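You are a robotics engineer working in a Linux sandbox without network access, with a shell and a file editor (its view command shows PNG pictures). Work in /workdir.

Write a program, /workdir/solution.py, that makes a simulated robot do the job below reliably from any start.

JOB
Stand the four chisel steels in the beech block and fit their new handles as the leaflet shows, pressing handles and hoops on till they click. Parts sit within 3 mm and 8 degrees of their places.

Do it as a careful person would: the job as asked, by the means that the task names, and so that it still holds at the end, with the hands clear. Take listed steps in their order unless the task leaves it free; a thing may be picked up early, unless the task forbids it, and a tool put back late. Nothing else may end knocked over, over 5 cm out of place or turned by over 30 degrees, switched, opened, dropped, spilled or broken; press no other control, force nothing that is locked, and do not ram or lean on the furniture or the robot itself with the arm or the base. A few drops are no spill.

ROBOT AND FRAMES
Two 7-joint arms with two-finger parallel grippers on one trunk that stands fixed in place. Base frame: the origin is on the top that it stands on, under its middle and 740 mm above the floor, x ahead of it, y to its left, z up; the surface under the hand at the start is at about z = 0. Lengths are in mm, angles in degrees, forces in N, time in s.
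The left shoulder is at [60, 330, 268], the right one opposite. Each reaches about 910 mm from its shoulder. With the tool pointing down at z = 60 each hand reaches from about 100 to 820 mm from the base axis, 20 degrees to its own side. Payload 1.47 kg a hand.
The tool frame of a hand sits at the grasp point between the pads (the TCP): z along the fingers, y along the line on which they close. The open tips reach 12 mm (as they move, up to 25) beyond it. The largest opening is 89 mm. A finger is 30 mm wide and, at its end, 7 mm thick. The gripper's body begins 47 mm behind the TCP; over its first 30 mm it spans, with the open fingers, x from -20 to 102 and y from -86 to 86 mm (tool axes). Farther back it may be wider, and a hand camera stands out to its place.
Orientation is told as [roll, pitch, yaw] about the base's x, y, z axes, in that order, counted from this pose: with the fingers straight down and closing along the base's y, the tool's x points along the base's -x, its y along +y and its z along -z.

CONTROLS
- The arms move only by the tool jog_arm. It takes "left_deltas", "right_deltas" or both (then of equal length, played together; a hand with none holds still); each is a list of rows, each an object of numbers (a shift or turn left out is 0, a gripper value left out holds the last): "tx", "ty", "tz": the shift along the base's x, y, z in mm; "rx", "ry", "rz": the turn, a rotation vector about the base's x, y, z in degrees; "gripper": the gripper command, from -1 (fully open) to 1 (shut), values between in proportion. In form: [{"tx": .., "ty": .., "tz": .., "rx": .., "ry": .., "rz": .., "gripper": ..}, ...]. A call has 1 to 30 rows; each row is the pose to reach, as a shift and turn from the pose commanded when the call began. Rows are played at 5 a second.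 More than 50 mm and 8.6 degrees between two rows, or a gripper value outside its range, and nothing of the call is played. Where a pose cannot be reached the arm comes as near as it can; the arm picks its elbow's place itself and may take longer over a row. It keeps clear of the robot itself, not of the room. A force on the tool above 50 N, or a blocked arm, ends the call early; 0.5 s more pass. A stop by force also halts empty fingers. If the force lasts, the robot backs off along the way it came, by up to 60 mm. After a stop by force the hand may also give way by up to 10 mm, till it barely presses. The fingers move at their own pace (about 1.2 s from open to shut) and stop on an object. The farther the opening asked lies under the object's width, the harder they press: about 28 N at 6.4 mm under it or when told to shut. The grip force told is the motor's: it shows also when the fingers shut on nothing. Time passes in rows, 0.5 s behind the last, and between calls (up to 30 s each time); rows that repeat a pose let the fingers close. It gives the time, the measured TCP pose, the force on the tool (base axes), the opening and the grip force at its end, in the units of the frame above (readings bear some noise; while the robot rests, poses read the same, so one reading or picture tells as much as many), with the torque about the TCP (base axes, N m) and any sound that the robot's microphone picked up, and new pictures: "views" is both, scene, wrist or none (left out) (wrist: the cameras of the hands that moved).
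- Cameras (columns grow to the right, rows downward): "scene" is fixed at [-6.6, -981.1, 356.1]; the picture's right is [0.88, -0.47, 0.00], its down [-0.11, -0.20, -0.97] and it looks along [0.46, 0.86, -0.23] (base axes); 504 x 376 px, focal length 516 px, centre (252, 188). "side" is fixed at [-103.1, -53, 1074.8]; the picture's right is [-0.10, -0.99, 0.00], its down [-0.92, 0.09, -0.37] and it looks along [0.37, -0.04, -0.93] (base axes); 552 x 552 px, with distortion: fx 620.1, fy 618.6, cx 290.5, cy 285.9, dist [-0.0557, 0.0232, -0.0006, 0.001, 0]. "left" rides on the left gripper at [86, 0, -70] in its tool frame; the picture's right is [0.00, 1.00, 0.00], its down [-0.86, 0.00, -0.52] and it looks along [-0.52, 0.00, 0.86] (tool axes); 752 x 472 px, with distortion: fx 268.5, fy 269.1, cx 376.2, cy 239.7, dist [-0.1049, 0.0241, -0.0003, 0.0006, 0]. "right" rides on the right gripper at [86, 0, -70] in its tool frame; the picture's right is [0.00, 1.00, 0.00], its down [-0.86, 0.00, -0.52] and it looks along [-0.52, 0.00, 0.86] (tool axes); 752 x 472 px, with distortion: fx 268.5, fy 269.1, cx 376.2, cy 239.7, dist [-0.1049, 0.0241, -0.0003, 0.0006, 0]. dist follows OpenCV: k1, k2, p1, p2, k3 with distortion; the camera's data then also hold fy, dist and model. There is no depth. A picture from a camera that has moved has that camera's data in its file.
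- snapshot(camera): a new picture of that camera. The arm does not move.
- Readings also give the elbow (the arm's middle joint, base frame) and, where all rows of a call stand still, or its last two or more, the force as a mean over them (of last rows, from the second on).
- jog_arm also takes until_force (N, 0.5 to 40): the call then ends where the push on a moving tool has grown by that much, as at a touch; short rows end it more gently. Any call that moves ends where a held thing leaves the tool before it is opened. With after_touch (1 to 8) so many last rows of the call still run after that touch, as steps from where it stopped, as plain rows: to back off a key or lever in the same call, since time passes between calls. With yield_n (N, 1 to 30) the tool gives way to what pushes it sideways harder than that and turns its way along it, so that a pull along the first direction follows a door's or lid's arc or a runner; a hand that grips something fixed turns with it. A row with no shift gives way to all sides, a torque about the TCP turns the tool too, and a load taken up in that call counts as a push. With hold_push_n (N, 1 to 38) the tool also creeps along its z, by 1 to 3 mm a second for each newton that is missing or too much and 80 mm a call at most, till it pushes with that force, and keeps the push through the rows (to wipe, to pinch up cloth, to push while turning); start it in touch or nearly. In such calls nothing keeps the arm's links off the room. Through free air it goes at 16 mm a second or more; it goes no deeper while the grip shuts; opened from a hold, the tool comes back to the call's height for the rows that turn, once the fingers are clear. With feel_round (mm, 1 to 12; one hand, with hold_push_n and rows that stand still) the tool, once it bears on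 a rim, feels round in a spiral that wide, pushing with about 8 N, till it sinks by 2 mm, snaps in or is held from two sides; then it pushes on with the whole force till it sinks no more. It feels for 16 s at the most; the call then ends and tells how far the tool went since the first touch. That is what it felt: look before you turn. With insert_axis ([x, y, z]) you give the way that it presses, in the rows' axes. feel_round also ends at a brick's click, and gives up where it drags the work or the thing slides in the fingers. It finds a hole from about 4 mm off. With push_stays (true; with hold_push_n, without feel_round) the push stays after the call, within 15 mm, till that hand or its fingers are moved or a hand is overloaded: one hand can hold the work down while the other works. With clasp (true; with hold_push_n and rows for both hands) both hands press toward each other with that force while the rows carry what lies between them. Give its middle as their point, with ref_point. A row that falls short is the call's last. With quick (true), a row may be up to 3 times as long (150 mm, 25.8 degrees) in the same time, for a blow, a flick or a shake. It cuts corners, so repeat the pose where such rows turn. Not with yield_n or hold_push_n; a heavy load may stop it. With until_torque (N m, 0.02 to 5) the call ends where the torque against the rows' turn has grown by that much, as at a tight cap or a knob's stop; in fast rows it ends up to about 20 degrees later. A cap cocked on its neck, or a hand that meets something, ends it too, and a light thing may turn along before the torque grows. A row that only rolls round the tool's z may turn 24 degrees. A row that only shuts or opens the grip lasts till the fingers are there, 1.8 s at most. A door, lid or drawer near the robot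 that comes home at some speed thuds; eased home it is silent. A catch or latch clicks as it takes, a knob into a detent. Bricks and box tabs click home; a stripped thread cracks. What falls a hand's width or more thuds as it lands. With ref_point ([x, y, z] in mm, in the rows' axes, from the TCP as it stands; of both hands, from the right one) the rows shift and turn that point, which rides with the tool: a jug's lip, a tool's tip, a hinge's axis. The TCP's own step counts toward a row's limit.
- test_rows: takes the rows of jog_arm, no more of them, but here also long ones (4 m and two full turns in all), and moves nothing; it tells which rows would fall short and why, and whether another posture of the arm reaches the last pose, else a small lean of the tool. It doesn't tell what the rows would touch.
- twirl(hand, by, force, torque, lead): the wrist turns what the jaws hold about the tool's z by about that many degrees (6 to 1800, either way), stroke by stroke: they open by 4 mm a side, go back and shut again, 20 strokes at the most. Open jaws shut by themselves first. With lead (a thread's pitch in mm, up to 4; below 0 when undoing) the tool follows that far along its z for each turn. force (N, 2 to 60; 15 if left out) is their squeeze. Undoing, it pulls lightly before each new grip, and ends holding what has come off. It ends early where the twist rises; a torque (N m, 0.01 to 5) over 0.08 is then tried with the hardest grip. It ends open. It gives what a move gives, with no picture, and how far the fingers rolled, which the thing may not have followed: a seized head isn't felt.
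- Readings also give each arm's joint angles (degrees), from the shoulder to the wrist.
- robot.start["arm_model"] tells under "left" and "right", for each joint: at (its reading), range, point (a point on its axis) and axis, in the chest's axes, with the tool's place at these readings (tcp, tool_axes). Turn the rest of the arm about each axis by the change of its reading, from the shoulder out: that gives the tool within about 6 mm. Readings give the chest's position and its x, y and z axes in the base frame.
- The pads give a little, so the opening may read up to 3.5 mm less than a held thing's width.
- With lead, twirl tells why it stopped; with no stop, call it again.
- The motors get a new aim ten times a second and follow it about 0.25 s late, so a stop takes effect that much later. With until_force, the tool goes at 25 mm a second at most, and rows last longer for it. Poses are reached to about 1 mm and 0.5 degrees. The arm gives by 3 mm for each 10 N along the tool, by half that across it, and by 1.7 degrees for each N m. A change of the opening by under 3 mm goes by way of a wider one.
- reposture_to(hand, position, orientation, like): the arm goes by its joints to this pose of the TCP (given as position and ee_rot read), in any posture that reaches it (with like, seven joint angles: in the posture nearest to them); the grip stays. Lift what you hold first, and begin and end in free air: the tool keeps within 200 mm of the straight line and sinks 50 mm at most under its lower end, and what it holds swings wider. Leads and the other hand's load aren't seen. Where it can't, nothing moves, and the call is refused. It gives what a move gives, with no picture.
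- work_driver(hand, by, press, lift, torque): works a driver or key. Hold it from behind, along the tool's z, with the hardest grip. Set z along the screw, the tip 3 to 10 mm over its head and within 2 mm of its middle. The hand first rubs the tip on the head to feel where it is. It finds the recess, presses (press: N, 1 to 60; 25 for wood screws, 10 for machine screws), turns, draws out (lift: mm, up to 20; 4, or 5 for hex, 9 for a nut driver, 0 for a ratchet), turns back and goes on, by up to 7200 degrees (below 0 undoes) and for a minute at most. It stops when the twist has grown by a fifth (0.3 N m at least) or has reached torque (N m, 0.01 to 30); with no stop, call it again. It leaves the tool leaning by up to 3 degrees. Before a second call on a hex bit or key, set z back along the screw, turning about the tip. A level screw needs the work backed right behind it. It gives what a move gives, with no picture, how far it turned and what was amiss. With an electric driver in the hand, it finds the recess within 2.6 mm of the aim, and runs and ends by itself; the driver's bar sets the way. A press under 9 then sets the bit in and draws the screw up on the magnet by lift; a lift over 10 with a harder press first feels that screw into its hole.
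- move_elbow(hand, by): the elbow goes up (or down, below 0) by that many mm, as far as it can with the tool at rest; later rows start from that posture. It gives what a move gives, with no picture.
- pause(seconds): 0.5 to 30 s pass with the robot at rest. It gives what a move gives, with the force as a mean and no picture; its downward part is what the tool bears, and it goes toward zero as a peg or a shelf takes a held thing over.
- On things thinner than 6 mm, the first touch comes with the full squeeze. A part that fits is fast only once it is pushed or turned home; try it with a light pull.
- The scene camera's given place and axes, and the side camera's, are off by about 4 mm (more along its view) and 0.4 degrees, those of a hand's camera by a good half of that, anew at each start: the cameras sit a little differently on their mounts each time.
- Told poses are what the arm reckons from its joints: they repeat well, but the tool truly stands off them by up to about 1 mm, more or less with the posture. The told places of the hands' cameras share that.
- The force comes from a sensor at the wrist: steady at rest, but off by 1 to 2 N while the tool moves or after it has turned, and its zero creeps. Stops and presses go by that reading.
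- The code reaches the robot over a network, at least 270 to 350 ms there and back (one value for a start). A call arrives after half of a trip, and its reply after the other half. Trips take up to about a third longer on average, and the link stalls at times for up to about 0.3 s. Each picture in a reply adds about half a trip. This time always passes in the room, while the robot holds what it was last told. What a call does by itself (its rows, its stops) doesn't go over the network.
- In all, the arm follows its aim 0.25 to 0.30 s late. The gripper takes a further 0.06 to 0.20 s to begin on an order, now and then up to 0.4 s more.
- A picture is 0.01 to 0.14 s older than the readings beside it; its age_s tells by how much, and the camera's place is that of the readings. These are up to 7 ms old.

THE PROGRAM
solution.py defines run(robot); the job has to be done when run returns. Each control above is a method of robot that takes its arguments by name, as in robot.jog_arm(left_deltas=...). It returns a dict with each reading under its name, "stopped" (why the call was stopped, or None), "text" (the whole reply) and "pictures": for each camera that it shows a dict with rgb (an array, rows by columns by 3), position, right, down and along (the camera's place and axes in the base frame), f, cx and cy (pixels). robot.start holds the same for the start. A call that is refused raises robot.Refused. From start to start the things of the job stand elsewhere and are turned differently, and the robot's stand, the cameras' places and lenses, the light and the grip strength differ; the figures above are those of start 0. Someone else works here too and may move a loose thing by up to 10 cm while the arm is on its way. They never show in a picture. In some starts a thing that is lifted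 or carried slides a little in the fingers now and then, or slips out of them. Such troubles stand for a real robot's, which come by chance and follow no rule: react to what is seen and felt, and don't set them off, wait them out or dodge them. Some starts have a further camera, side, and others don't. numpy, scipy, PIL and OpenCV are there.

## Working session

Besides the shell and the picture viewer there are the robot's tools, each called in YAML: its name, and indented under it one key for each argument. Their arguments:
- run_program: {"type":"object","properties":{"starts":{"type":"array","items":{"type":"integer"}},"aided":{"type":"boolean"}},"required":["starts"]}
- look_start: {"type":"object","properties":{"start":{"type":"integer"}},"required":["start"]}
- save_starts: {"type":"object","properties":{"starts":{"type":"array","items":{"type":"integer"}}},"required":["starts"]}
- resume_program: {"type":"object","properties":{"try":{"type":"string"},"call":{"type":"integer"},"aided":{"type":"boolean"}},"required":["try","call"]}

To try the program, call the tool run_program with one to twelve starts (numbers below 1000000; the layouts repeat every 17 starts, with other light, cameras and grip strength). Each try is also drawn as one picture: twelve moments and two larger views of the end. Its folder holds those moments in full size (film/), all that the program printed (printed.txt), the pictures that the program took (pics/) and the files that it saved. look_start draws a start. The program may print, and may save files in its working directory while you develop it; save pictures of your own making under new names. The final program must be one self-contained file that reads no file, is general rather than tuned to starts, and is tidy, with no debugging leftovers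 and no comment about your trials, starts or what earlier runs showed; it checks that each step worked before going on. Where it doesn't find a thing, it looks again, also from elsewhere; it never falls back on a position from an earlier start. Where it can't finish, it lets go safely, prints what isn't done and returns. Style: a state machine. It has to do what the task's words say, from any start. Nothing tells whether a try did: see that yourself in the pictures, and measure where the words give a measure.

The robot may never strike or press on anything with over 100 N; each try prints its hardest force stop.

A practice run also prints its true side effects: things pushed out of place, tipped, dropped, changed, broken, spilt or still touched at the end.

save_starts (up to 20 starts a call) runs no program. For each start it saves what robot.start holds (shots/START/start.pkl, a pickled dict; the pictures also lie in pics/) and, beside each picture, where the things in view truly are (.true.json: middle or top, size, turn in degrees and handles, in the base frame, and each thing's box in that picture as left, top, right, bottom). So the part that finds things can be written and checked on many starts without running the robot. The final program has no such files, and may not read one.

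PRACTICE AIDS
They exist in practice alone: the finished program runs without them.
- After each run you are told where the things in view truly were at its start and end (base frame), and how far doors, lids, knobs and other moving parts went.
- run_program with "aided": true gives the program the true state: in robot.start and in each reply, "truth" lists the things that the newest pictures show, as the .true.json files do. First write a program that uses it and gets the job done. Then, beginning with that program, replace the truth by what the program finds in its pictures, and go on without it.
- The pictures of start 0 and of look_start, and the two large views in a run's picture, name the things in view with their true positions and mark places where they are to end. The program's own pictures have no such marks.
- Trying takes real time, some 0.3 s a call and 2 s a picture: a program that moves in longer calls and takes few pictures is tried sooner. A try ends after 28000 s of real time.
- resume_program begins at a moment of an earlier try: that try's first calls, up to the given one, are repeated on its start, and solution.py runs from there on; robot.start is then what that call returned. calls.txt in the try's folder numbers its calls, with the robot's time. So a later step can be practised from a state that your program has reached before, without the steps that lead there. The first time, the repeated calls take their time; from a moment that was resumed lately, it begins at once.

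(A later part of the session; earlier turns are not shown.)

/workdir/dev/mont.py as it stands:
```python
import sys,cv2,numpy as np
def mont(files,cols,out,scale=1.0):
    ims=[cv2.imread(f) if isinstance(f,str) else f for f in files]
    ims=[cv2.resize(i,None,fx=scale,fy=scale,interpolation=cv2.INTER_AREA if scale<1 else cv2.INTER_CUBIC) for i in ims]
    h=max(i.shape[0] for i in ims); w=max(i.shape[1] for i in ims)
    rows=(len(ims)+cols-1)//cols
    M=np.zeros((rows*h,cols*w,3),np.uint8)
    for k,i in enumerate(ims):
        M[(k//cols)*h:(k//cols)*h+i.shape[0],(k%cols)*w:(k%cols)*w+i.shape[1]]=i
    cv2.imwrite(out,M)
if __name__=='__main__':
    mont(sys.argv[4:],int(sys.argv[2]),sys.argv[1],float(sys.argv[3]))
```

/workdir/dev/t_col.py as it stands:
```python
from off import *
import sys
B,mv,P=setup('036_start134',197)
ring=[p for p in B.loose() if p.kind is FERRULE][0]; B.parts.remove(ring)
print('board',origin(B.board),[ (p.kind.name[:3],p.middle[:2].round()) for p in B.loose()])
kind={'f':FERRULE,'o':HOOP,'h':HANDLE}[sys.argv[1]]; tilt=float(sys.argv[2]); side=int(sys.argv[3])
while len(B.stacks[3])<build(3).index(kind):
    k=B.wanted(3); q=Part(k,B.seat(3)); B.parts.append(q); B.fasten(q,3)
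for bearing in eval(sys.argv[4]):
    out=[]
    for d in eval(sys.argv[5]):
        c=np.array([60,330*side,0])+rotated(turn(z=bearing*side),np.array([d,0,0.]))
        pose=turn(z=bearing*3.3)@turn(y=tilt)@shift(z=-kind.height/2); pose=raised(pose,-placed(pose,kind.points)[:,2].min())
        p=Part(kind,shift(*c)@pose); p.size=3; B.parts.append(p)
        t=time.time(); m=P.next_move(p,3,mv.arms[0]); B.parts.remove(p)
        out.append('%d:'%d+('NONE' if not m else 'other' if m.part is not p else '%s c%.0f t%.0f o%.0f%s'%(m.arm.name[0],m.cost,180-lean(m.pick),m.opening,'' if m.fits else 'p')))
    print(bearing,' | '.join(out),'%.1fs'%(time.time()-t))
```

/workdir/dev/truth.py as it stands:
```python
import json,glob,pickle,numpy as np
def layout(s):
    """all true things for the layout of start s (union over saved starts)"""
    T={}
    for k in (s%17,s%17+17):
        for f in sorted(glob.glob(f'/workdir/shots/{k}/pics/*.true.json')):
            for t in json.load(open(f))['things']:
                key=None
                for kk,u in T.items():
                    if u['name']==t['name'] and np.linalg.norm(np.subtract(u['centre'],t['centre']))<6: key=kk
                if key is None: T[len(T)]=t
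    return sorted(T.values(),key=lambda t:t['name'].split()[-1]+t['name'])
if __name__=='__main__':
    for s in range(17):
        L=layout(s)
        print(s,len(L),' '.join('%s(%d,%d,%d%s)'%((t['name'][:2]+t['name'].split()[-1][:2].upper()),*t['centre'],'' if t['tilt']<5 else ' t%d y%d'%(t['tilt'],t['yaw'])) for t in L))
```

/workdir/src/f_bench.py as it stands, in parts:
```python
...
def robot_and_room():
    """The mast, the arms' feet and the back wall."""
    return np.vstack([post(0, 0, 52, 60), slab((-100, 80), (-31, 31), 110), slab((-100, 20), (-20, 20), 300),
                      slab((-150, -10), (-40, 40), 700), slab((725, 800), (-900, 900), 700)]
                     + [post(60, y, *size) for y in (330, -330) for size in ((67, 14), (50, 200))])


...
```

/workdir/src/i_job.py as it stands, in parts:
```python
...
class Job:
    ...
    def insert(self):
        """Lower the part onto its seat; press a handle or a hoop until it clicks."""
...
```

```bash
cd /workdir; python - <<'E'
import sys; sys.path.insert(0,'dev'); from sub import sub
sub('f_bench.py','((67, 14), (50, 200))','((65, 10), (50, 200))')
E
bash dev/build.sh; cat src/i_job.py
```

```text
# ---------------------------------------------------------------- the job

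# x, y, yaw and pitch of the left hand for a look over the bench; the right one's are their mirror images.
SURVEY = [(400, 130, 0, 0), (240, 240, 0, 15), (360, 480, 75, 0), (200, 480, 120, 15),
          (240, 160, 105, 0), (480, 120, 180, 0), (480, 320, 180, 0)]
BENCH_AREA = np.array([[0, 576], [-576, 576]])
HOVER, LIFT, OVERSHOOT, SWUNG = 22, 48, 10, 12
BESIDE_HOOP, HOOP_OPENING, LEANING, PLUMB, EXAMINATIONS = 268, 52, 4.5, 2.3, 10
RETRIES = 2
CONVINCED = 0.05  # by how much one way round must fit a part's pictures better than the other

# Shifts across and along the row, and rolls, that are tried in turn while a part misses its seat.
AIM_OFFSETS = [(0, 0, 0), (0, 0, 0), (0, 1, 0), (0, -1, 0), (0, 0, 10), (0, 0, -10), (1.5, 0, 0), (-1.5, 0, 0)]


def strayed(before, after, kind):
    """How far either end of a part is from where it was; a ring's axis counts as if it were longer."""
    ends = (kind.height / 2 + np.array([[-1], [1]]) * max(kind.height / 2, 20)) * UP
    return length(placed(before, ends) - placed(after, ends)).max()


class Job:
    """The state machine.  Each state is a method that gives the next one; a Setback leads to recover."""

    def __init__(self, robot):
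        self.mover, self.bench = Mover(robot), Bench()
        self.planner = Planner(self.bench, self.mover.arms)
        self.arm, self.views = self.mover.arms[0], []
        self.part = self.size = self.move = self.held = self.lost_at = self.setback = None
        self.surveys = self.vain_surveys = self.misses = self.setbacks = self.clicks = 0
        self.in_doubt, self.patience = True, 50
        self.opening, self.plumb = OPEN, set()
        self.examined, self.last_side, self.past = [0] * 4, [0] * 4, [0.9] * 4

    def run(self):
        state = self.choose
        while state:
            try:
                state = state()
            except Setback as setback:
                print(f"{state.__name__}: {setback}")
                self.setback, self.patience = setback, self.patience - 1
                state = self.recover if self.patience > -10 else None
        undone = [f"{kind.name} in slot {size + 1}" for size, stack in enumerate(self.bench.stacks)
                  for kind in build(size)[len(stack):]]
        undone = undone or [f"chisel {size + 1} was not seen to stand plumb" for size in {0, 1, 2, 3} - self.plumb]
        print("Not done: " + ", ".join(undone) if undone else "All four chisels are fitted.")

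    def choose(self):
        """Count what sits on its seat as fitted, and pick the next part of the leaflet's current step."""
        bench = self.bench
        if bench.block is None:
            return self.survey if self.surveys < 4 else self.finish
        for size in range(4):
            part = bench.occupant(size)
            if part and self.is_seated(part, size):
                bench.fasten(part, size)
                self.clicks = self.mover.clicks
        step = min(map(len, bench.stacks))
        if self.patience <= 0:
            return self.finish
        if step == 4:
            unsure = [size for size in range(4) if size not in self.plumb and self.examined[size] < EXAMINATIONS]
            self.size = min(unsure, key=self.examined.__getitem__, default=None)
            return self.finish if self.size is None else self.examine
        tasks = [(part, size) for size in range(4) for part in bench.loose() if len(bench.stacks[size]) == step
                 and part.kind is bench.wanted(size) and part.size in (None, size)]
        if self.in_doubt or bench.missing() and self.vain_surveys < (1 if tasks else 4):
            return self.survey
        if not tasks:
            return self.finish
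        occupants = [bench.occupant(size) for size in range(4)]
        self.part, self.size = min(tasks, key=lambda task: (
            occupants[task[1]] not in (None, task[0]), task[0].failures, task[0] is not occupants[task[1]],
            task[0] is not self.part, task[0].upright == (task[0].kind is HANDLE)))
        return self.locate

    def is_seated(self, part, size):
        """Whether a part stands on a chisel's seat and, if it is one that clicks, has just clicked."""
        if part.kind is not self.bench.wanted(size) or part.kind.clicks and not self.has_clicked():
            return False
        offset = origin(part.pose) - origin(self.bench.seat(size))
        return part.upright and abs(offset[2]) < 3 and length(offset) < 9

    def has_clicked(self):
        return self.mover.clicks > self.clicks

    # ---- finding things

    def survey(self):
        """Look over the whole bench, each time from somewhat different places."""
        bench, self.views = self.bench, []
        first, relief = bench.block is None, bench.hazards()
        dx, dy, _ = rotated(turn(z=137 * self.surveys), np.array([45.0, 0, 0])) * (self.surveys > 0)
        self.surveys += 1
        for self.arm, (x, y, yaw, pitch) in itertools.product(self.mover.arms, SURVEY):
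            side = self.arm.side
            goal = (shift(x + dx, side * (y + dy), 230) @ turn(z=side * (yaw + abs(dx))) @ turn(y=pitch)
                    @ POINTING_DOWN)
            goal = clear_above(goal[None], relief)
            if np.isfinite(reach_cost(self.arm, goal, relief))[0]:
                with contextlib.suppress(OutOfReach):
                    self.views.append(self.mover.travel(self.arm, goal[0], relief, OPEN, look=True))
        if (first or not bench.is_in_place(self.views)) and not bench.find_block(self.views):
            raise Setback("the block was not found")
        bench.review(self.views, BENCH_AREA, aloft=not first)
        bench.find_cloths(self.views)
        if first:
            bench.calibrate(self.views, [part for part in bench.parts if part.upright and part.score > SURE
                                         and not part.kind.is_steel], 4)
        self.vain_surveys += bool(bench.missing()) and not first
        self.in_doubt, self.lost_at, self.views = False, None, []
        return self.choose

    def look(self, points, face=None):
        """Take a picture of some points from another side than so far; of a face that looks some way, a close one."""
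        self.arm = self.planner.nearest_arm(points.mean(0))
        for _ in range(3):
            goal = self.planner.viewpoint(points, self.arm, self.views, face)
            with contextlib.suppress(OutOfReach):
                return self.views.append(self.mover.travel(self.arm, goal, self.bench.hazards(), OPEN, look=True))
        raise OutOfReach("no viewpoint is within reach")

    def lose(self, part, place):
        """Forget where a part is; gives the state that looks for it, nearby or else all over the bench."""
        print(f"a {part.kind.name} is not where it was")
        if part in self.bench.parts:
            self.bench.parts.remove(part)
            self.bench.vanished.append(part)
        is_first = self.lost_at is None
        self.lost_at, self.vain_surveys = place, 0
        self.patience -= 1
        return self.search_nearby if is_first else self.survey

    def search_nearby(self):
        """Look round the place where a part went missing."""
        centre, self.views = np.clip(self.lost_at[:2], *(BENCH_AREA + [[100, 0], [0, 0]]).T), []
        for offset in rotated(turn(z=[20, 110, 200, 290]), np.array([70.0, 0, 0])):
            spot = np.clip(centre + offset[:2], *(BENCH_AREA + [[130, 0], [0, 0]]).T)
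            self.look(np.c_[spot + grid(*[(-30, 0, 30)] * 2), np.full(9, 25)])
        if not self.bench.is_in_place(self.views):
            raise Setback("the block or the board has moved")
        self.bench.review(self.views, centre[:, None] + (-120, 120), aloft=True)
        return self.choose

    def locate(self):
        """Look at the part, and at any neighbour that doesn't show where it should."""
        part, bench, self.views = self.part, self.bench, []
        self.look(part.points)
        if not bench.confirm(part, self.views):
            self.look(part.points)
            if not bench.confirm(part, self.views):
                return self.lose(part, part.middle)
        for other in bench.loose():
            if other is not part and length(other.middle - part.middle) < 160 and not bench.shows(other, self.views):
                self.look(other.points)
                if not bench.confirm(other, self.views[-1:]):
                    return self.lose(other, other.middle)
        return self.inspect if part.kind.is_ring or not part.upright else self.approach

    def inspect(self):
        """Look closely at how the part lies, and which way round it is."""
        part, bench = self.part, self.bench
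        for face in part.open_ends() if part.kind.is_ring else [None]:
            self.look(part.points, face)
        if not bench.confirm(part, self.views):
            return self.lose(part, part.middle)
        if part.kind.is_steel:
            bench.fit(part, self.views, bench.relief([part]), part.pose @ turn(z=(-50, -25, 25, 50)))
            return self.approach
        bench.orient(part, self.views)
        return self.inspect if part.conviction < CONVINCED and len(self.views) < 5 else self.approach

    # ---- taking a part

    def approach(self):
        """Plan the move, bring the open fingers over the part, and look once more."""
        self.move = move = self.planner.next_move(self.part, self.size, self.arm)
        if not move:
            raise Setback(f"no way found to take a {self.part.kind.name}")
        part, before, self.arm, self.opening = move.part, move.part.pose, move.arm, move.opening
        tips = placed(move.pick, hand_points(round(move.opening))[0])[:, 2].min()
        self.mover.grip(self.arm, move.opening)
        view = self.mover.travel(self.arm, raised(move.pick, part.points[:, 2].max() + 14 - tips),
                                 self.bench.hazards(), look=True)
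        if not (self.bench.confirm if part.upright else self.bench.shows)(part, [view]):
            self.rise()
            return self.lose(part, part.middle)
        if strayed(before, part.pose, part.kind) > 3:
            self.patience -= 1
            self.rise()
            return self.approach if self.patience > 0 else self.choose
        pick = shift(*(origin(part.pose) - origin(before)) * (1, 1, 0)) @ move.pick
        self.move = move._replace(pick=pick)
        self.mover.rehearse(self.arm, np.concatenate([between(self.arm.tool, pick, 12),
                                                      between(pick, raised(pick, LIFT), 12)]))
        return self.take

    def take(self):
        """Go down round the part, shut the fingers and lift it; for a grasp close to the ground, feel for that."""
        move, arm = self.move, self.arm
        room = -self.bench.fixed.overlap(placed(move.pick, hand_points(round(move.width))[0]), 0)
        growth = max(0, fingertip(move.width) - fingertip(move.opening)) * -move.pick[2, 2]
        beyond = (room + growth + 2.5) * (room < TIP_CLEARANCE - 0.1)
        self.mover.slide(arm, raised(move.pick, origin(arm.tool)[2] - origin(move.pick)[2]))
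        if self.mover.press(arm, raised(move.pick, -beyond), 4) < beyond + 3:
            if beyond:
                self.mover.slide(arm, raised(arm.tool, growth + FELT_CLEARANCE))
            self.mover.grip(arm, 0)
        if not self.is_holding():
            arm.shunned.append(move.pick)
            raise Setback(f"the fingers did not get hold of the {move.part.kind.name}")
        self.bench.parts.remove(move.part)
        self.hold(inverse(move.grasp))
        self.misses, self.setbacks, self.clicks, self.lost_at = 0, 0, self.mover.clicks, None
        self.mover.lift(arm, LIFT, 12)
        self.opening = min(move.opening, move.width + SPARE)
        return self.carry

    def is_holding(self):
        return -min(4, self.move.width / 2) < self.arm.width - self.move.width < 2.5

    def hold(self, pose):
        """Note how the part sits in the tool's frame; None when the hand is empty."""
        self.held = pose
        self.arm.load = np.zeros((0, 3)) if pose is None else placed(pose, self.move.part.kind.points)

    def rise(self):
        """Draw the hand straight up, clear of everything."""
        clear = clear_above(self.arm.tool[None], self.bench.hazards())[0]
        self.mover.lift(self.arm, origin(clear)[2] - origin(self.arm.tool)[2], 15)

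    # ---- placing it

    def carry(self):
        """Bring the part over its goal, a lying steel so high that it may swing down, and look at it there."""
        move, kind = self.move, self.move.part.kind
        height = kind.height if kind.is_steel and lean(move.goal) > 45 else kind.entry + HOVER
        over = raised(move.goal, height) @ move.grasp
        self.views = [self.mover.travel(self.arm, over, self.bench.relief(), look=True)]
        self.mover.rehearse(self.arm, between(over, move.goal @ move.grasp))
        return self.align if move.fits else self.set_down

    def choose_goal(self, may_fit=True):
        """Choose anew where and how the part in the hand is to go."""
        planner = Planner(self.bench, self.mover.arms, self.move)
        self.move = planner.another_goal(self.size, may_fit and self.move.part is self.part)
        return self.carry

    def measure_held(self, view):
        """See how the part sits between the pads; gives by how much it has swung, or None if it doesn't show."""
        kind, gripped = self.move.part.kind, inverse(self.move.grasp)
        if not self.is_holding():
            raise Setback(f"the {kind.name} has left the fingers")
        axis = gripped[:3, 2]
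        along = (fingertip(self.move.width) - 8) * axis[2] - origin(gripped) @ axis
        pivot = (view.tool @ shift(*origin(gripped) + np.clip(along, 0, kind.height) * axis)
                 @ turn(y=np.degrees(np.arctan2(axis[0], axis[2]))))
        pose, score = find_held(kind, view, view.tool @ gripped, pivot)
        if score < LIKELY - 0.05:
            return None
        self.hold(inverse(view.tool) @ pose)
        view.mask(placed(pose, kind.points[::3]))
        if strayed(self.held, gripped, kind) > 4:
            self.move = self.move._replace(grasp=inverse(self.held))
        return lean(inverse(gripped) @ self.held)

    def over_seat(self, height):
        """The tool's pose with the held part in line with its seat, at some height over it."""
        across, along, roll = AIM_OFFSETS[self.misses % len(AIM_OFFSETS)]
        seat = self.bench.seat(self.size) @ shift(across, along, height) @ turn(z=roll)
        if self.part.kind.is_steel:
            return seat @ turn(z=180 * (self.move.goal[:3, 0] @ seat[:3, 0] < 0)) @ inverse(self.held)
        return aligned(self.arm.tool @ self.held, seat) @ inverse(self.held)

    def align(self):
        """Measure the part and its seat in one picture, and line them up."""
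        kind = self.part.kind
        sight = self.bench.sight_slot if kind.is_steel else self.bench.sight_chisel
        for _ in range(3):
            swing = self.measure_held(self.views[-1])
            if swing is None or swing > SWUNG:
                raise Setback(f"the {kind.name} doesn't sit in the fingers as it should")
            if not sight(self.views[-1], self.size):
                raise Setback(f"slot {self.size + 1} doesn't show as it should")
            over = self.over_seat(kind.entry + HOVER)
            if strayed(over @ self.held, self.arm.tool @ self.held, kind) < 4:
                break
            self.views = [self.mover.slide(self.arm, over, look=True)]
        return self.insert

    def insert(self):
        """Lower the part onto its seat; press a handle or a hoop until it clicks."""
        kind, arm = self.part.kind, self.arm
        self.mover.slide(arm, self.over_seat(kind.entry + 8), step=8)
        goal = self.over_seat(-OVERSHOOT)
        for force in (3, 8, 14):
            left = self.mover.press(arm, goal, force) - OVERSHOOT
            if not self.is_holding():
                raise Setback(f"the {kind.name} has left the fingers")
            if self.has_clicked() if kind.clicks else 1 - OVERSHOOT < left < 5:
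                return self.release
            if left > kind.entry - 3:
                break
        print(f"the {kind.name} stopped {left:.0f} mm short of its seat")
        self.misses += 1
        if kind.clicks and left < 3:
            self.part.doubt(self.size)
            raise Setback(f"the {kind.name} won't click")
        if self.misses == len(AIM_OFFSETS):
            self.setbacks += RETRIES
            raise Setback(f"the {kind.name} won't go on")
        self.mover.slide(arm, self.over_seat(kind.entry + HOVER), step=5)
        if not kind.is_steel:
            arm.shunned.append(arm.tool)
        return self.choose_goal

    def set_down(self):
        """Lower the part onto a free spot."""
        swing = self.measure_held(self.views[-1])
        move, arm, kind = self.move, self.arm, self.move.part.kind
        if swing and swing > SWUNG:
            if kind.is_steel and lean(move.goal) > 45:
                return self.lay_over
            raise Setback(f"the {kind.name} has swung in the fingers")
        goal = aligned(arm.tool @ self.held, move.goal) @ inverse(self.held)
        goal = raised(goal, max(-2, self.bench.fixed.overlap(placed(goal, hand_points(round(move.width))[0]), 0) + 0.5))
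        if swing is not None:
            self.mover.slide(arm, raised(goal, kind.entry), step=12)
        self.mover.press(arm, goal, 3)
        return self.release

    def lay_over(self):
        """Stand a steel that has swung down on its cutting edge, and lower its tang so that it swings back."""
        arm, goal, hanging = self.arm, self.move.goal, self.arm.tool @ self.held
        pinch = placed(inverse(self.held), (fingertip(self.move.width) - 8) * UP[None]) * UP
        standing = shift(*origin(goal) - origin(hanging)) @ hanging
        steels = between(standing, aligned(standing, goal), angle=4)
        tools = shift(*(placed(steels, pinch) - placed(hanging, pinch))[:, 0].T) @ arm.tool
        self.mover.slide(arm, raised(tools[0], 25), step=12)
        self.mover.jog(arm, np.concatenate([tools, tools[-1:]]), until_force=6, views="none")
        return self.release

    def let_go(self):
        """Lower the part where it is until it touches something."""
        self.move = self.move._replace(goal=self.arm.tool @ self.held, fits=False)
        for _ in range(6):
            if self.mover.press(self.arm, raised(self.arm.tool, -60), 3) > 3:
                break
        return self.release

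    def release(self):
        """Open the fingers and draw them back; a part that hasn't clicked is then looked at."""
        move, part, bench = self.move, self.move.part, self.bench
        part.pose = aligned(self.arm.tool @ self.held, bench.seat(self.size) if move.fits else move.goal)
        self.hold(None)
        bench.parts.append(part)
        part.parkings += not move.fits
        self.patience -= not move.fits
        self.mover.grip(self.arm, min(move.opening, move.width + SPARE))
        if move.fits and not part.kind.clicks:
            return self.check
        self.rise()
        return self.choose

    def check(self):
        """Make sure, with the hand drawn back, that a steel or a ferrule has stayed on its seat."""
        part, bench = self.part, self.bench
        view = self.mover.slide(self.arm, clear_above(self.arm.tool[None], bench.relief())[0], look=True, step=15)
        pivot, hidden = bench.slot(self.size), bench.relief(bench.stacks[self.size] + [part]).hides
        starts = [nudged(pivot, [0, 0, 0, 0, along, 0]) @ part.pose for along in (0, -2, 2)]
        part.pose, score = best_fit(part.kind.shape, starts, [view], pivot, [1, 1, 1.5, 1, 1, 2], hidden, 4)
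        return self.choose if score > LIKELY and self.is_seated(part, self.size) else self.lose(part, part.middle)

    # ---- standing the chisels plumb

    def examine(self):
        """Look down on a finished chisel, with the fingers across the row, and see whether it stands plumb."""
        bench, size, self.opening = self.bench, self.size, HOOP_OPENING
        self.examined[size] += 1
        self.arm, tool = self.planner.across_row(size, BESIDE_HOOP + 32, self.arm)
        view = self.mover.travel(self.arm, tool, bench.relief(), self.opening, look=True)
        if not (bench.sight_slot(view, size) and bench.sight_chisel(view, size)):
            self.arm.shunned.append(tool)
            raise Setback(f"chisel {size + 1} doesn't show as it should")
        if abs(bench.tipping(size)) < PLUMB:
            self.plumb.add(size)
        return self.choose if size in self.plumb or self.examined[size] >= EXAMINATIONS else self.nudge

    def nudge(self):
        """Lean a chisel over with one finger, and ease it back just past upright with the other.

        Its foot then lies at the wall of the slot that it leans on, which is where it leans least.
        It is eased farther if it has fallen back before, and less far if it went too far.
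        """
        arm, size, slot = self.arm, self.size, self.bench.slot(self.size)
        side, over, beside = np.sign(self.bench.tipping(size)), arm.tool, raised(arm.tool, -32)
        self.past[size] += 0.6 * side * self.last_side[size]
        self.last_side[size] = side
        self.plumb.clear()
        if self.mover.press(arm, beside, 4) > 3:
            raise Setback(f"the fingers did not get round hoop {size + 1}")
        gap, off_centre = arm.width / 2 - HOOP.radius, (inverse(slot) @ beside)[0, 3]
        for way in (side * (gap + LEANING), -side * (gap + self.past[size])):
            self.mover.slide(arm, shift(*(way - off_centre) * slot[:3, 0]) @ beside, step=0.9)
        self.mover.follow(arm, np.array([beside, raised(beside, 16), over]))
        return self.examine

    # ---- when something goes wrong

    def recover(self):
        """Get the hand clear, and go on from what is then known."""
        move, arm, is_reach = self.move, self.arm, isinstance(self.setback, OutOfReach)
        if self.held is not None and self.is_holding():
            return self.try_again
        dropped, place = self.held is not None, origin(arm.tool)
        self.hold(None)
        if arm.width < self.opening - 2:
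            self.mover.grip(arm, self.opening)
        self.rise()
        if dropped:
            return self.lose(move.part, place)
        if self.part:
            self.part.failures += 1
        if is_reach:
            return self.choose
        self.in_doubt |= self.lost_at is not None or not self.part
        self.lost_at = place
        return self.choose if self.in_doubt else self.search_nearby

    def try_again(self):
        """Try the part in the hand again, from other sides; then put it down and look over the bench."""
        move, arm = self.move, self.arm
        self.setbacks += 1
        if move.fits and move.part.kind.clicks and self.has_clicked():
            return self.release
        if self.setbacks > RETRIES + 3:
            return self.let_go
        if not move.part.kind.is_steel:
            arm.shunned.append(move.goal @ move.grasp)
        self.mover.lift(arm, move.part.kind.entry, 5)
        if self.setbacks > RETRIES:
            self.in_doubt = True
            move.part.failures += 1
        return self.choose_goal(may_fit=self.setbacks <= RETRIES)

    def finish(self):
        """Leave the hands clear."""
        for self.arm in self.mover.arms:
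            self.mover.park(self.arm, self.bench.hazards())


def run(robot):
    Job(robot).run()
```

```bash
cd /workdir; cat dev/resume_sol.py; cat dev/resume.txt; cat dev/off.py; ls runs | tail -40
```

```text
import sys,pickle,glob; sys.path.insert(0,'/workdir'); sys.path.insert(0,'/workdir/dev')
import main, hooks
RUN,STATE,*STOP=open('/workdir/dev/resume.txt').read().split()
def run(robot):
    S,log,done=hooks.install(main)
    class R:
        start=pickle.load(open('/workdir/shots/0/start.pkl','rb'))
        def __getattr__(s,k): return getattr(robot,k)
    J=main.Job(R()); st=pickle.load(open('/workdir/runs/%s/dbg/state%03d.pkl'%(RUN,int(STATE)),'rb')); B=J.bench
    K={k.name:k for k in main.STEELS+[main.FERRULE,main.HANDLE,main.HOOP]}
    B.settle(st['block'],st['board'])
    for a,m in zip(J.mover.arms,st['mounts']): a.read(robot.start); a.mount=m
    for nm,p,sc,size,fit,col in sorted(st['parts'],key=lambda r:K[r[0]].seat):
        q=main.Part(K[nm],p,sc); q.size,q.fitted,q.colour=size,fit,col; B.parts.append(q)
        if fit: B.stacks[size].append(q)
    J.in_doubt=False; J.surveys=1; J.vain_surveys=0; J.clicks=-1
    ch=J.choose
    def choose():
        if STOP and sum(map(len,B.stacks))>=int(STOP[0]): return None
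        return ch()
    J.choose=choose
    try: J.run()
    except S['Abort']: print('ABORTED')
    finally: done()
036_start152 70 5
"""offline helpers"""
import sys; sys.path.insert(0,'/workdir'); sys.path.insert(0,'/workdir/dev')
import json,glob,os,pickle,time
import numpy as np, cv2
import main as M
from main import *
from rect import vstack,hstack
from mont import mont
np.set_printoptions(precision=2,suppress=True,linewidth=160)
CAM=np.eye(4); CAM[:3,:3]=np.array([[0,1,0],[-.8563,0,-.5164],[-.5164,0,.8563]]).T; CAM[:3,3]=[86,0,-70]
class FakeArm:
    def __init__(s,name): s.name=name; s.mount=np.eye(4); s.width=88.9; s.tool=None
def loadview(fn,arms,width=88.9):
    p=json.load(open(fn[:-4]+'.json')); p['rgb']=cv2.imread(fn)[:,:,::-1].copy()
    arm=arms['left' if 'left' in os.path.basename(fn) else 'right']
    T=np.eye(4); u,_,v=np.linalg.svd(np.array([p['right'],p['down'],p['along']]).T); T[:3,:3]=u@v; T[:3,3]=p['position']
    arm.tool=T@inverse(CAM); arm.width=width
    v=View(p,arm); v.name=os.path.basename(fn); return v
def newarms(): return {h:FakeArm(h) for h in('left','right')}
def draw(v,items,box=None,s=4,gamma=.8,mask=False,hidden=None):
    """items: [(shape,pose)]"""
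    O=[[i[0] for i in v.outline(sh,p[None])] for sh,p in items]
    if box is None:
        px=np.vstack([o[1] for o in O]); lo=np.maximum(px.min(0)-12,0).astype(int); hi=np.minimum(px.max(0)+12,[752,472]).astype(int); box=(*lo,*hi)
    x0,y0,x1,y1=box
    if x1<=x0 or y1<=y0: return np.zeros((4,4,3),np.uint8)
    im=v.rgb[y0:y1,x0:x1,::-1].copy()
    if mask: im[v.free[y0:y1,x0:x1]==0,2]=120
    im=(255*(cv2.resize(im,None,fx=s,fy=s,interpolation=cv2.INTER_CUBIC)/255.)**gamma).astype(np.uint8)
    for P,px,n,w in O:
        if hidden: w=w*~hidden(P,v.eye)
        for u in ((px[w>.2]-[x0,y0]+.5)*s-.5): cv2.circle(im,(int(u[0]*16),int(u[1]*16)),16 if s>2 else 8,(0,255,0),-1,cv2.LINE_AA,4)
    return im
def sheet(ims,W=1500):
    rows=[];row=[];w=0
    for i in ims:
        if w+i.shape[1]>W and row: rows.append(hstack(row));row=[];w=0
        row.append(i);w+=i.shape[1]+2
    rows.append(hstack(row)); return vstack(rows)
from truth import layout
def rundir(s): return sorted(glob.glob(f'/workdir/runs/*_start{s}'))[0]
def survey(s):
    arms=newarms(); F=[f for f in sorted(glob.glob(rundir(s)+'/pics/*.png')) if ('left' in f or 'right' in f) and '/000_' not in f]
    return arms,[loadview(f,arms) for f in F]
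def trueblock(s):
    t=[t for t in layout(s) if t['name'].startswith('narrow')][0]['centre']
    return np.array([335 if t[0]>450 else 285,t[1]-235.])
def show(im,name='/tmp/m.png'): cv2.imwrite(name,im)
def calibrated(s):
    arms,V=survey(s); tb=trueblock(s)
    b,bo=calibrate(V,[BLOCK,BOARD],[shift(*tb)]*2,Relief(placed(shift(*tb),np.vstack([board_fittings(),block_top()]))).hides,9)
    return arms,V,b,bo
def truepose(t,flip=False):
    """rough pose from a truth record"""
    n=t['name']; kind=FERRULE if 'ferr' in n else HOOP if 'hoop' in n else HANDLE if 'handle' in n else STEELS[['na','me','wi','br'].index(n[:2])]
    if t['tilt']<5: R=np.eye(4)
    else: R=turn(z=t['yaw']-90+180*flip)@turn(y=t['tilt'])
    return kind,shift(*t['centre'])@R@shift(z=-kind.height/2)
def part_refine(kind,pose,V,hid,up,reaches=7):
    c=placed(pose,UP[None]*kind.height/2)[0]
    return refine(kind.shape,pose,V,shift(*c),[4,4,1,.2,.2,3] if up else [4,4,4,10,10,10],hid,reaches)
KINDS={k.name:k for k in STEELS+[FERRULE,HANDLE,HOOP]}
def known(s):
    arms,V=survey(s); B=Bench(); b,bo,parts,mounts=pickle.load(open(f'/workdir/dev/found{s}.pkl','rb'))
    for k in arms: arms[k].mount=mounts[k]
    for v in V: v.mask_gripper()
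    B.settle(b,bo)
    for n,p,sc,col in parts: B.parts.append(Part(KINDS[n],p,sc)); B.parts[-1].colour=col
    return arms,V,B
def state(run,n):
    d=glob.glob(f'/workdir/runs/{run}')[0]; S=pickle.load(open(f'{d}/dbg/state{n:03d}.pkl','rb')); B=Bench(); B.settle(S['block'],S['board'])
    for nm,p,sc,size,fit,col in S['parts']:
        q=Part(KINDS[nm],p,sc); q.size,q.fitted,q.colour=size,fit,col; B.parts.append(q)
    st=pickle.load(open('/workdir/shots/0/start.pkl','rb')); arms=[Arm(n,st) for n in('left','right')]
    for a,m in zip(arms,S['mounts']): a.mount=m
    return B,arms
class FakeRobot:
    def __init__(s,n): s.start=pickle.load(open(f'/workdir/shots/{n}/start.pkl','rb'))
def setup(run,n):
    """bench with stacks, mover, planner"""
    B,_=state(run,n); mv=Mover(FakeRobot(0))
    for p in sorted(B.parts,key=lambda p:p.kind.seat):
        if p.fitted: B.stacks[p.size].append(p)
    return B,mv,Planner(B,mv.arms)
038_start143
038_start152
038_start160
038_start162
038_start163
038_start177
038_start180
038_start187
038_start189
038_start190
038_start192
038_start193
039_start152
040_start194
040_start195
040_start196
040_start197
040_start198
040_start199
040_start200
040_start201
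040_start202
040_start203
040_start204
040_start207
041_start205
041_start206
041_start208
041_start209
041_start210
041_start211
041_start213
041_start217
041_start219
041_start220
041_start221
041_start224
042_start206
043_start206
044_start206
```

```bash
cd /workdir; cat dev/t_plans.py; (timeout 500 python dev/t_col.py o 0 1 "(-60,-30,0,30,60)" "(84,88,92,100,110)" > /tmp/c1.txt 2>&1 &) ; timeout 500 python dev/t_col.py o 180 1 "(-60,-30,0,30,60)" "(84,88,92,100,110)"; sleep 3; cat /tmp/c1.txt
```

```text
from off import *
for s in map(int,sys.argv[1:]):
    arms,V,B=known(s); mv=Mover(FakeRobot(0)); P=Planner(B,mv.arms); B.find_cloths(V); B.sort_handles(); line=[]
    for step in range(4):
        todo=[p for p in B.loose() if p.kind in [build(k)[step] for k in range(4)]]
        todo.sort(key=lambda p:p.upright==(p.kind is HANDLE))
        for p in todo:
            size=p.size if p.size is not None else [k for k in range(4) if len(B.stacks[k])==step][0]
            m=P.next_move(p,size,mv.arms[0])
            line.append('NONE' if not m else '%.0f%s'%(m.cost,'' if m.fits else 'p' if m.part is p else 'n'))
            p.pose=B.seat(size); B.fasten(p,size)
        line.append('|')
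    print(s%17,*line,flush=True)
board [336.37 -49.55  -0.19] [('han', array([ 573., -501.])), ('han', array([ 221., -233.])), ('han', array([ 233., -434.])), ('han', array([501.,  45.])), ('hoo', array([ 329., -454.])), ('hoo', array([ 140., -103.])), ('hoo', array([237.,   8.])), ('hoo', array([509., -55.])), ('fer', array([340., -89.]))]
-60 84:l c37 t60 o89p | 88:l c35 t60 o44p | 92:l c35 t60 o44p | 100:l c34 t60 o44p | 110:l c33 t60 o44p 1.8s
-30 84:l c37 t60 o89p | 88:l c36 t60 o89p | 92:l c35 t60 o44p | 100:l c35 t45 o44p | 110:l c35 t60 o37p 2.4s
0 84:l c36 t60 o89p | 88:l c36 t60 o89p | 92:l c35 t60 o44p | 100:l c34 t60 o44p | 110:r c33 t60 o44p 2.2s
30 84:l c37 t60 o89p | 88:l c36 t60 o89p | 92:l c34 t60 o44p | 100:l c34 t60 o44p | 110:l c34 t60 o37p 2.3s
60 84:l c37 t60 o89p | 88:l c35 t60 o44p | 92:l c34 t60 o44p | 100:l c34 t60 o44p | 110:l c33 t60 o44p 2.1s
board [336.37 -49.55  -0.19] [('han', array([ 573., -501.])), ('han', array([ 221., -233.])), ('han', array([ 233., -434.])), ('han', array([501.,  45.])), ('hoo', array([ 329., -454.])), ('hoo', array([ 140., -103.])), ('hoo', array([237.,   8.])), ('hoo', array([509., -55.])), ('fer', array([340., -89.]))]
-60 84:l c23 t60 o89 | 88:l c17 t30 o89 | 92:l c14 t30 o89 | 100:l c10 t30 o44 | 110:l c8 t30 o44 0.4s
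-30 84:l c23 t60 o89 | 88:l c21 t60 o89 | 92:l c15 t30 o89 | 100:l c12 t30 o89 | 110:l c8 t30 o44 0.3s
0 84:l c22 t60 o89 | 88:l c16 t30 o89 | 92:l c14 t30 o89 | 100:l c11 t30 o89 | 110:l c7 t30 o44 0.3s
30 84:l c23 t60 o89 | 88:l c22 t60 o89 | 92:l c14 t30 o89 | 100:l c11 t30 o89 | 110:l c8 t30 o44 0.4s
60 84:l c22 t60 o89 | 88:l c17 t30 o89 | 92:l c14 t30 o89 | 100:l c10 t30 o44 | 110:l c8 t30 o44 0.4s
```

```bash
cd /workdir; (timeout 550 bash -c 'python dev/t_col.py o 90 1 "(-60,-30,0,30,60)" "(84,92,100)"; python dev/t_col.py f 90 -1 "(-60,-30,0,30,60)" "(80,88,96)"; python dev/t_col.py h 0 1 "(-60,-30,0,30,60)" "(84,92,100)"; python dev/t_col.py o 0 -1 "(-60,-30,0,30,60)" "(84,92,100)"' > /tmp/c1.txt 2>&1 &) ; timeout 500 python dev/t_plans.py $(seq 34 50); sleep 3; cat /tmp/c1.txt
```

```text
0 0 1 1 10p | 1 1 5 1 | 19p 3 1 1 | 3 3 1 9p |
1 1 1 1 8 | 2 1 2 4 | 1 0 0 0 | 4 2 7 6 |
2 1 1 1 11 | 1 1 1 1 | 7 1 0 1 | 1 3 9p 19p |
3 1 1 1 12p | 1 1 5 8p | 0 0 1 1 | 1 1 5 3 |
4 1 1 1 11p | 2 2 1 4 | 0 0 0 4 | 3 3 3 10p |
5 0 1 1 11p | 1 2 1 18p | 11p 1 0 3 | 6 8 2 6 |
6 1 1 1 12p | 1 4 4 3 | 2 0 0 1 | 1 3 3 33p |
7 0 1 1 18p | 5 2 1 9p | 1 0 0 0 | 4 4 1 20p |
8 1 1 1 10 | 2 1 5 1 | 1 0 1 0 | 3 2 8 11p |
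9 1 1 1 8 | 7 1 8 1 | 0 0 0 0 | 1 3 2 6 |
10 1 1 1 18 | 2 1 1 16p | 1 1 1 0 | 3 6 2 3 |
11 1 1 1 12 | 3 7 3 2 | 1 1 0 0 | 7 3 5 1 |
12 1 1 1 11p | 5 2 1 1 | 2 0 0 0 | 3 1 3 9p |
13 1 1 1 11p | 3 1 5 18n | 13p 0 1 0 | 1 2 2 15p |
14 0 0 1 11p | 3 2 2 10p | 0 0 2 1 | 3 8 1 3 |
15 1 1 1 10 | 2 5 5 2 | 12p 0 3 3 | 2 2 4 1 |
16 1 1 1 11p | 1 4 3 2 | 13 13p 0 1 | 4 1 2 11p |
board [336.37 -49.55  -0.19] [('han', array([ 573., -501.])), ('han', array([ 221., -233.])), ('han', array([ 233., -434.])), ('han', array([501.,  45.])), ('hoo', array([ 329., -454.])), ('hoo', array([ 140., -103.])), ('hoo', array([237.,   8.])), ('hoo', array([509., -55.])), ('fer', array([340., -89.]))]
-60 84:NONE | 92:NONE | 100:l c30 t30 o44p 1.9s
-30 84:NONE | 92:NONE | 100:NONE 1.5s
0 84:l c23 t30 o89p | 92:l c19 t30 o44p | 100:l c17 t30 o44p 2.3s
30 84:NONE | 92:NONE | 100:NONE 1.6s
60 84:NONE | 92:NONE | 100:l c30 t30 o44p 1.9s
board [336.37 -49.55  -0.19] [('han', array([ 573., -501.])), ('han', array([ 221., -233.])), ('han', array([ 233., -434.])), ('han', array([501.,  45.])), ('hoo', array([ 329., -454.])), ('hoo', array([ 140., -103.])), ('hoo', array([237.,   8.])), ('hoo', array([509., -55.])), ('fer', array([340., -89.]))]
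-60 80:NONE | 88:other | 96:other 4.4s
-30 80:other | 88:other | 96:other 4.5s
0 80:NONE | 88:NONE | 96:r c19 t30 o39p 2.4s
30 80:NONE | 88:other | 96:other 4.5s
60 80:NONE | 88:NONE | 96:NONE 1.7s
board [336.37 -49.55  -0.19] [('han', array([ 573., -501.])), ('han', array([ 221., -233.])), ('han', array([ 233., -434.])), ('han', array([501.,  45.])), ('hoo', array([ 329., -454.])), ('hoo', array([ 140., -103.])), ('hoo', array([237.,   8.])), ('hoo', array([509., -55.])), ('fer', array([340., -89.]))]
-60 84:l c9 t45 o48 | 92:l c7 t30 o48 | 100:l c6 t30 o48 0.4s
-30 84:l c9 t30 o48 | 92:l c7 t30 o48 | 100:l c6 t30 o48 0.4s
0 84:l c9 t30 o48 | 92:l c6 t30 o48 | 100:l c6 t30 o48 0.3s
30 84:l c9 t30 o48 | 92:l c7 t30 o48 | 100:l c6 t30 o48 0.4s
60 84:l c9 t45 o48 | 92:l c7 t30 o48 | 100:l c6 t30 o48 0.4s
board [336.37 -49.55  -0.19] [('han', array([ 573., -501.])), ('han', array([ 221., -233.])), ('han', array([ 233., -434.])), ('han', array([501.,  45.])), ('hoo', array([ 329., -454.])), ('hoo', array([ 140., -103.])), ('hoo', array([237.,   8.])), ('hoo', array([509., -55.])), ('fer', array([340., -89.]))]
-60 84:NONE | 92:r c19 t30 o89 | 100:r c12 t30 o44 0.6s
-30 84:other | 92:other | 100:other 1.5s
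0 84:NONE | 92:NONE | 100:r c15 t30 o89 0.4s
30 84:other | 92:other | 100:other 1.7s
60 84:r c25 t60 o89 | 92:r c15 t30 o89 | 100:r c11 t30 o44 0.5s
```

```bash
cd /workdir; awk 'length>120' main.py; python -m pyflakes main.py 2>&1 | head; python -c "import main"; cp main.py solution.py; cp main.py /tmp/solution_045.py; rm -rf /tmp/src_v10; cp -r src /tmp/src_v10; wc -l solution.py
```

```text
python3.13: No module named pyflakes
2338 solution.py
```

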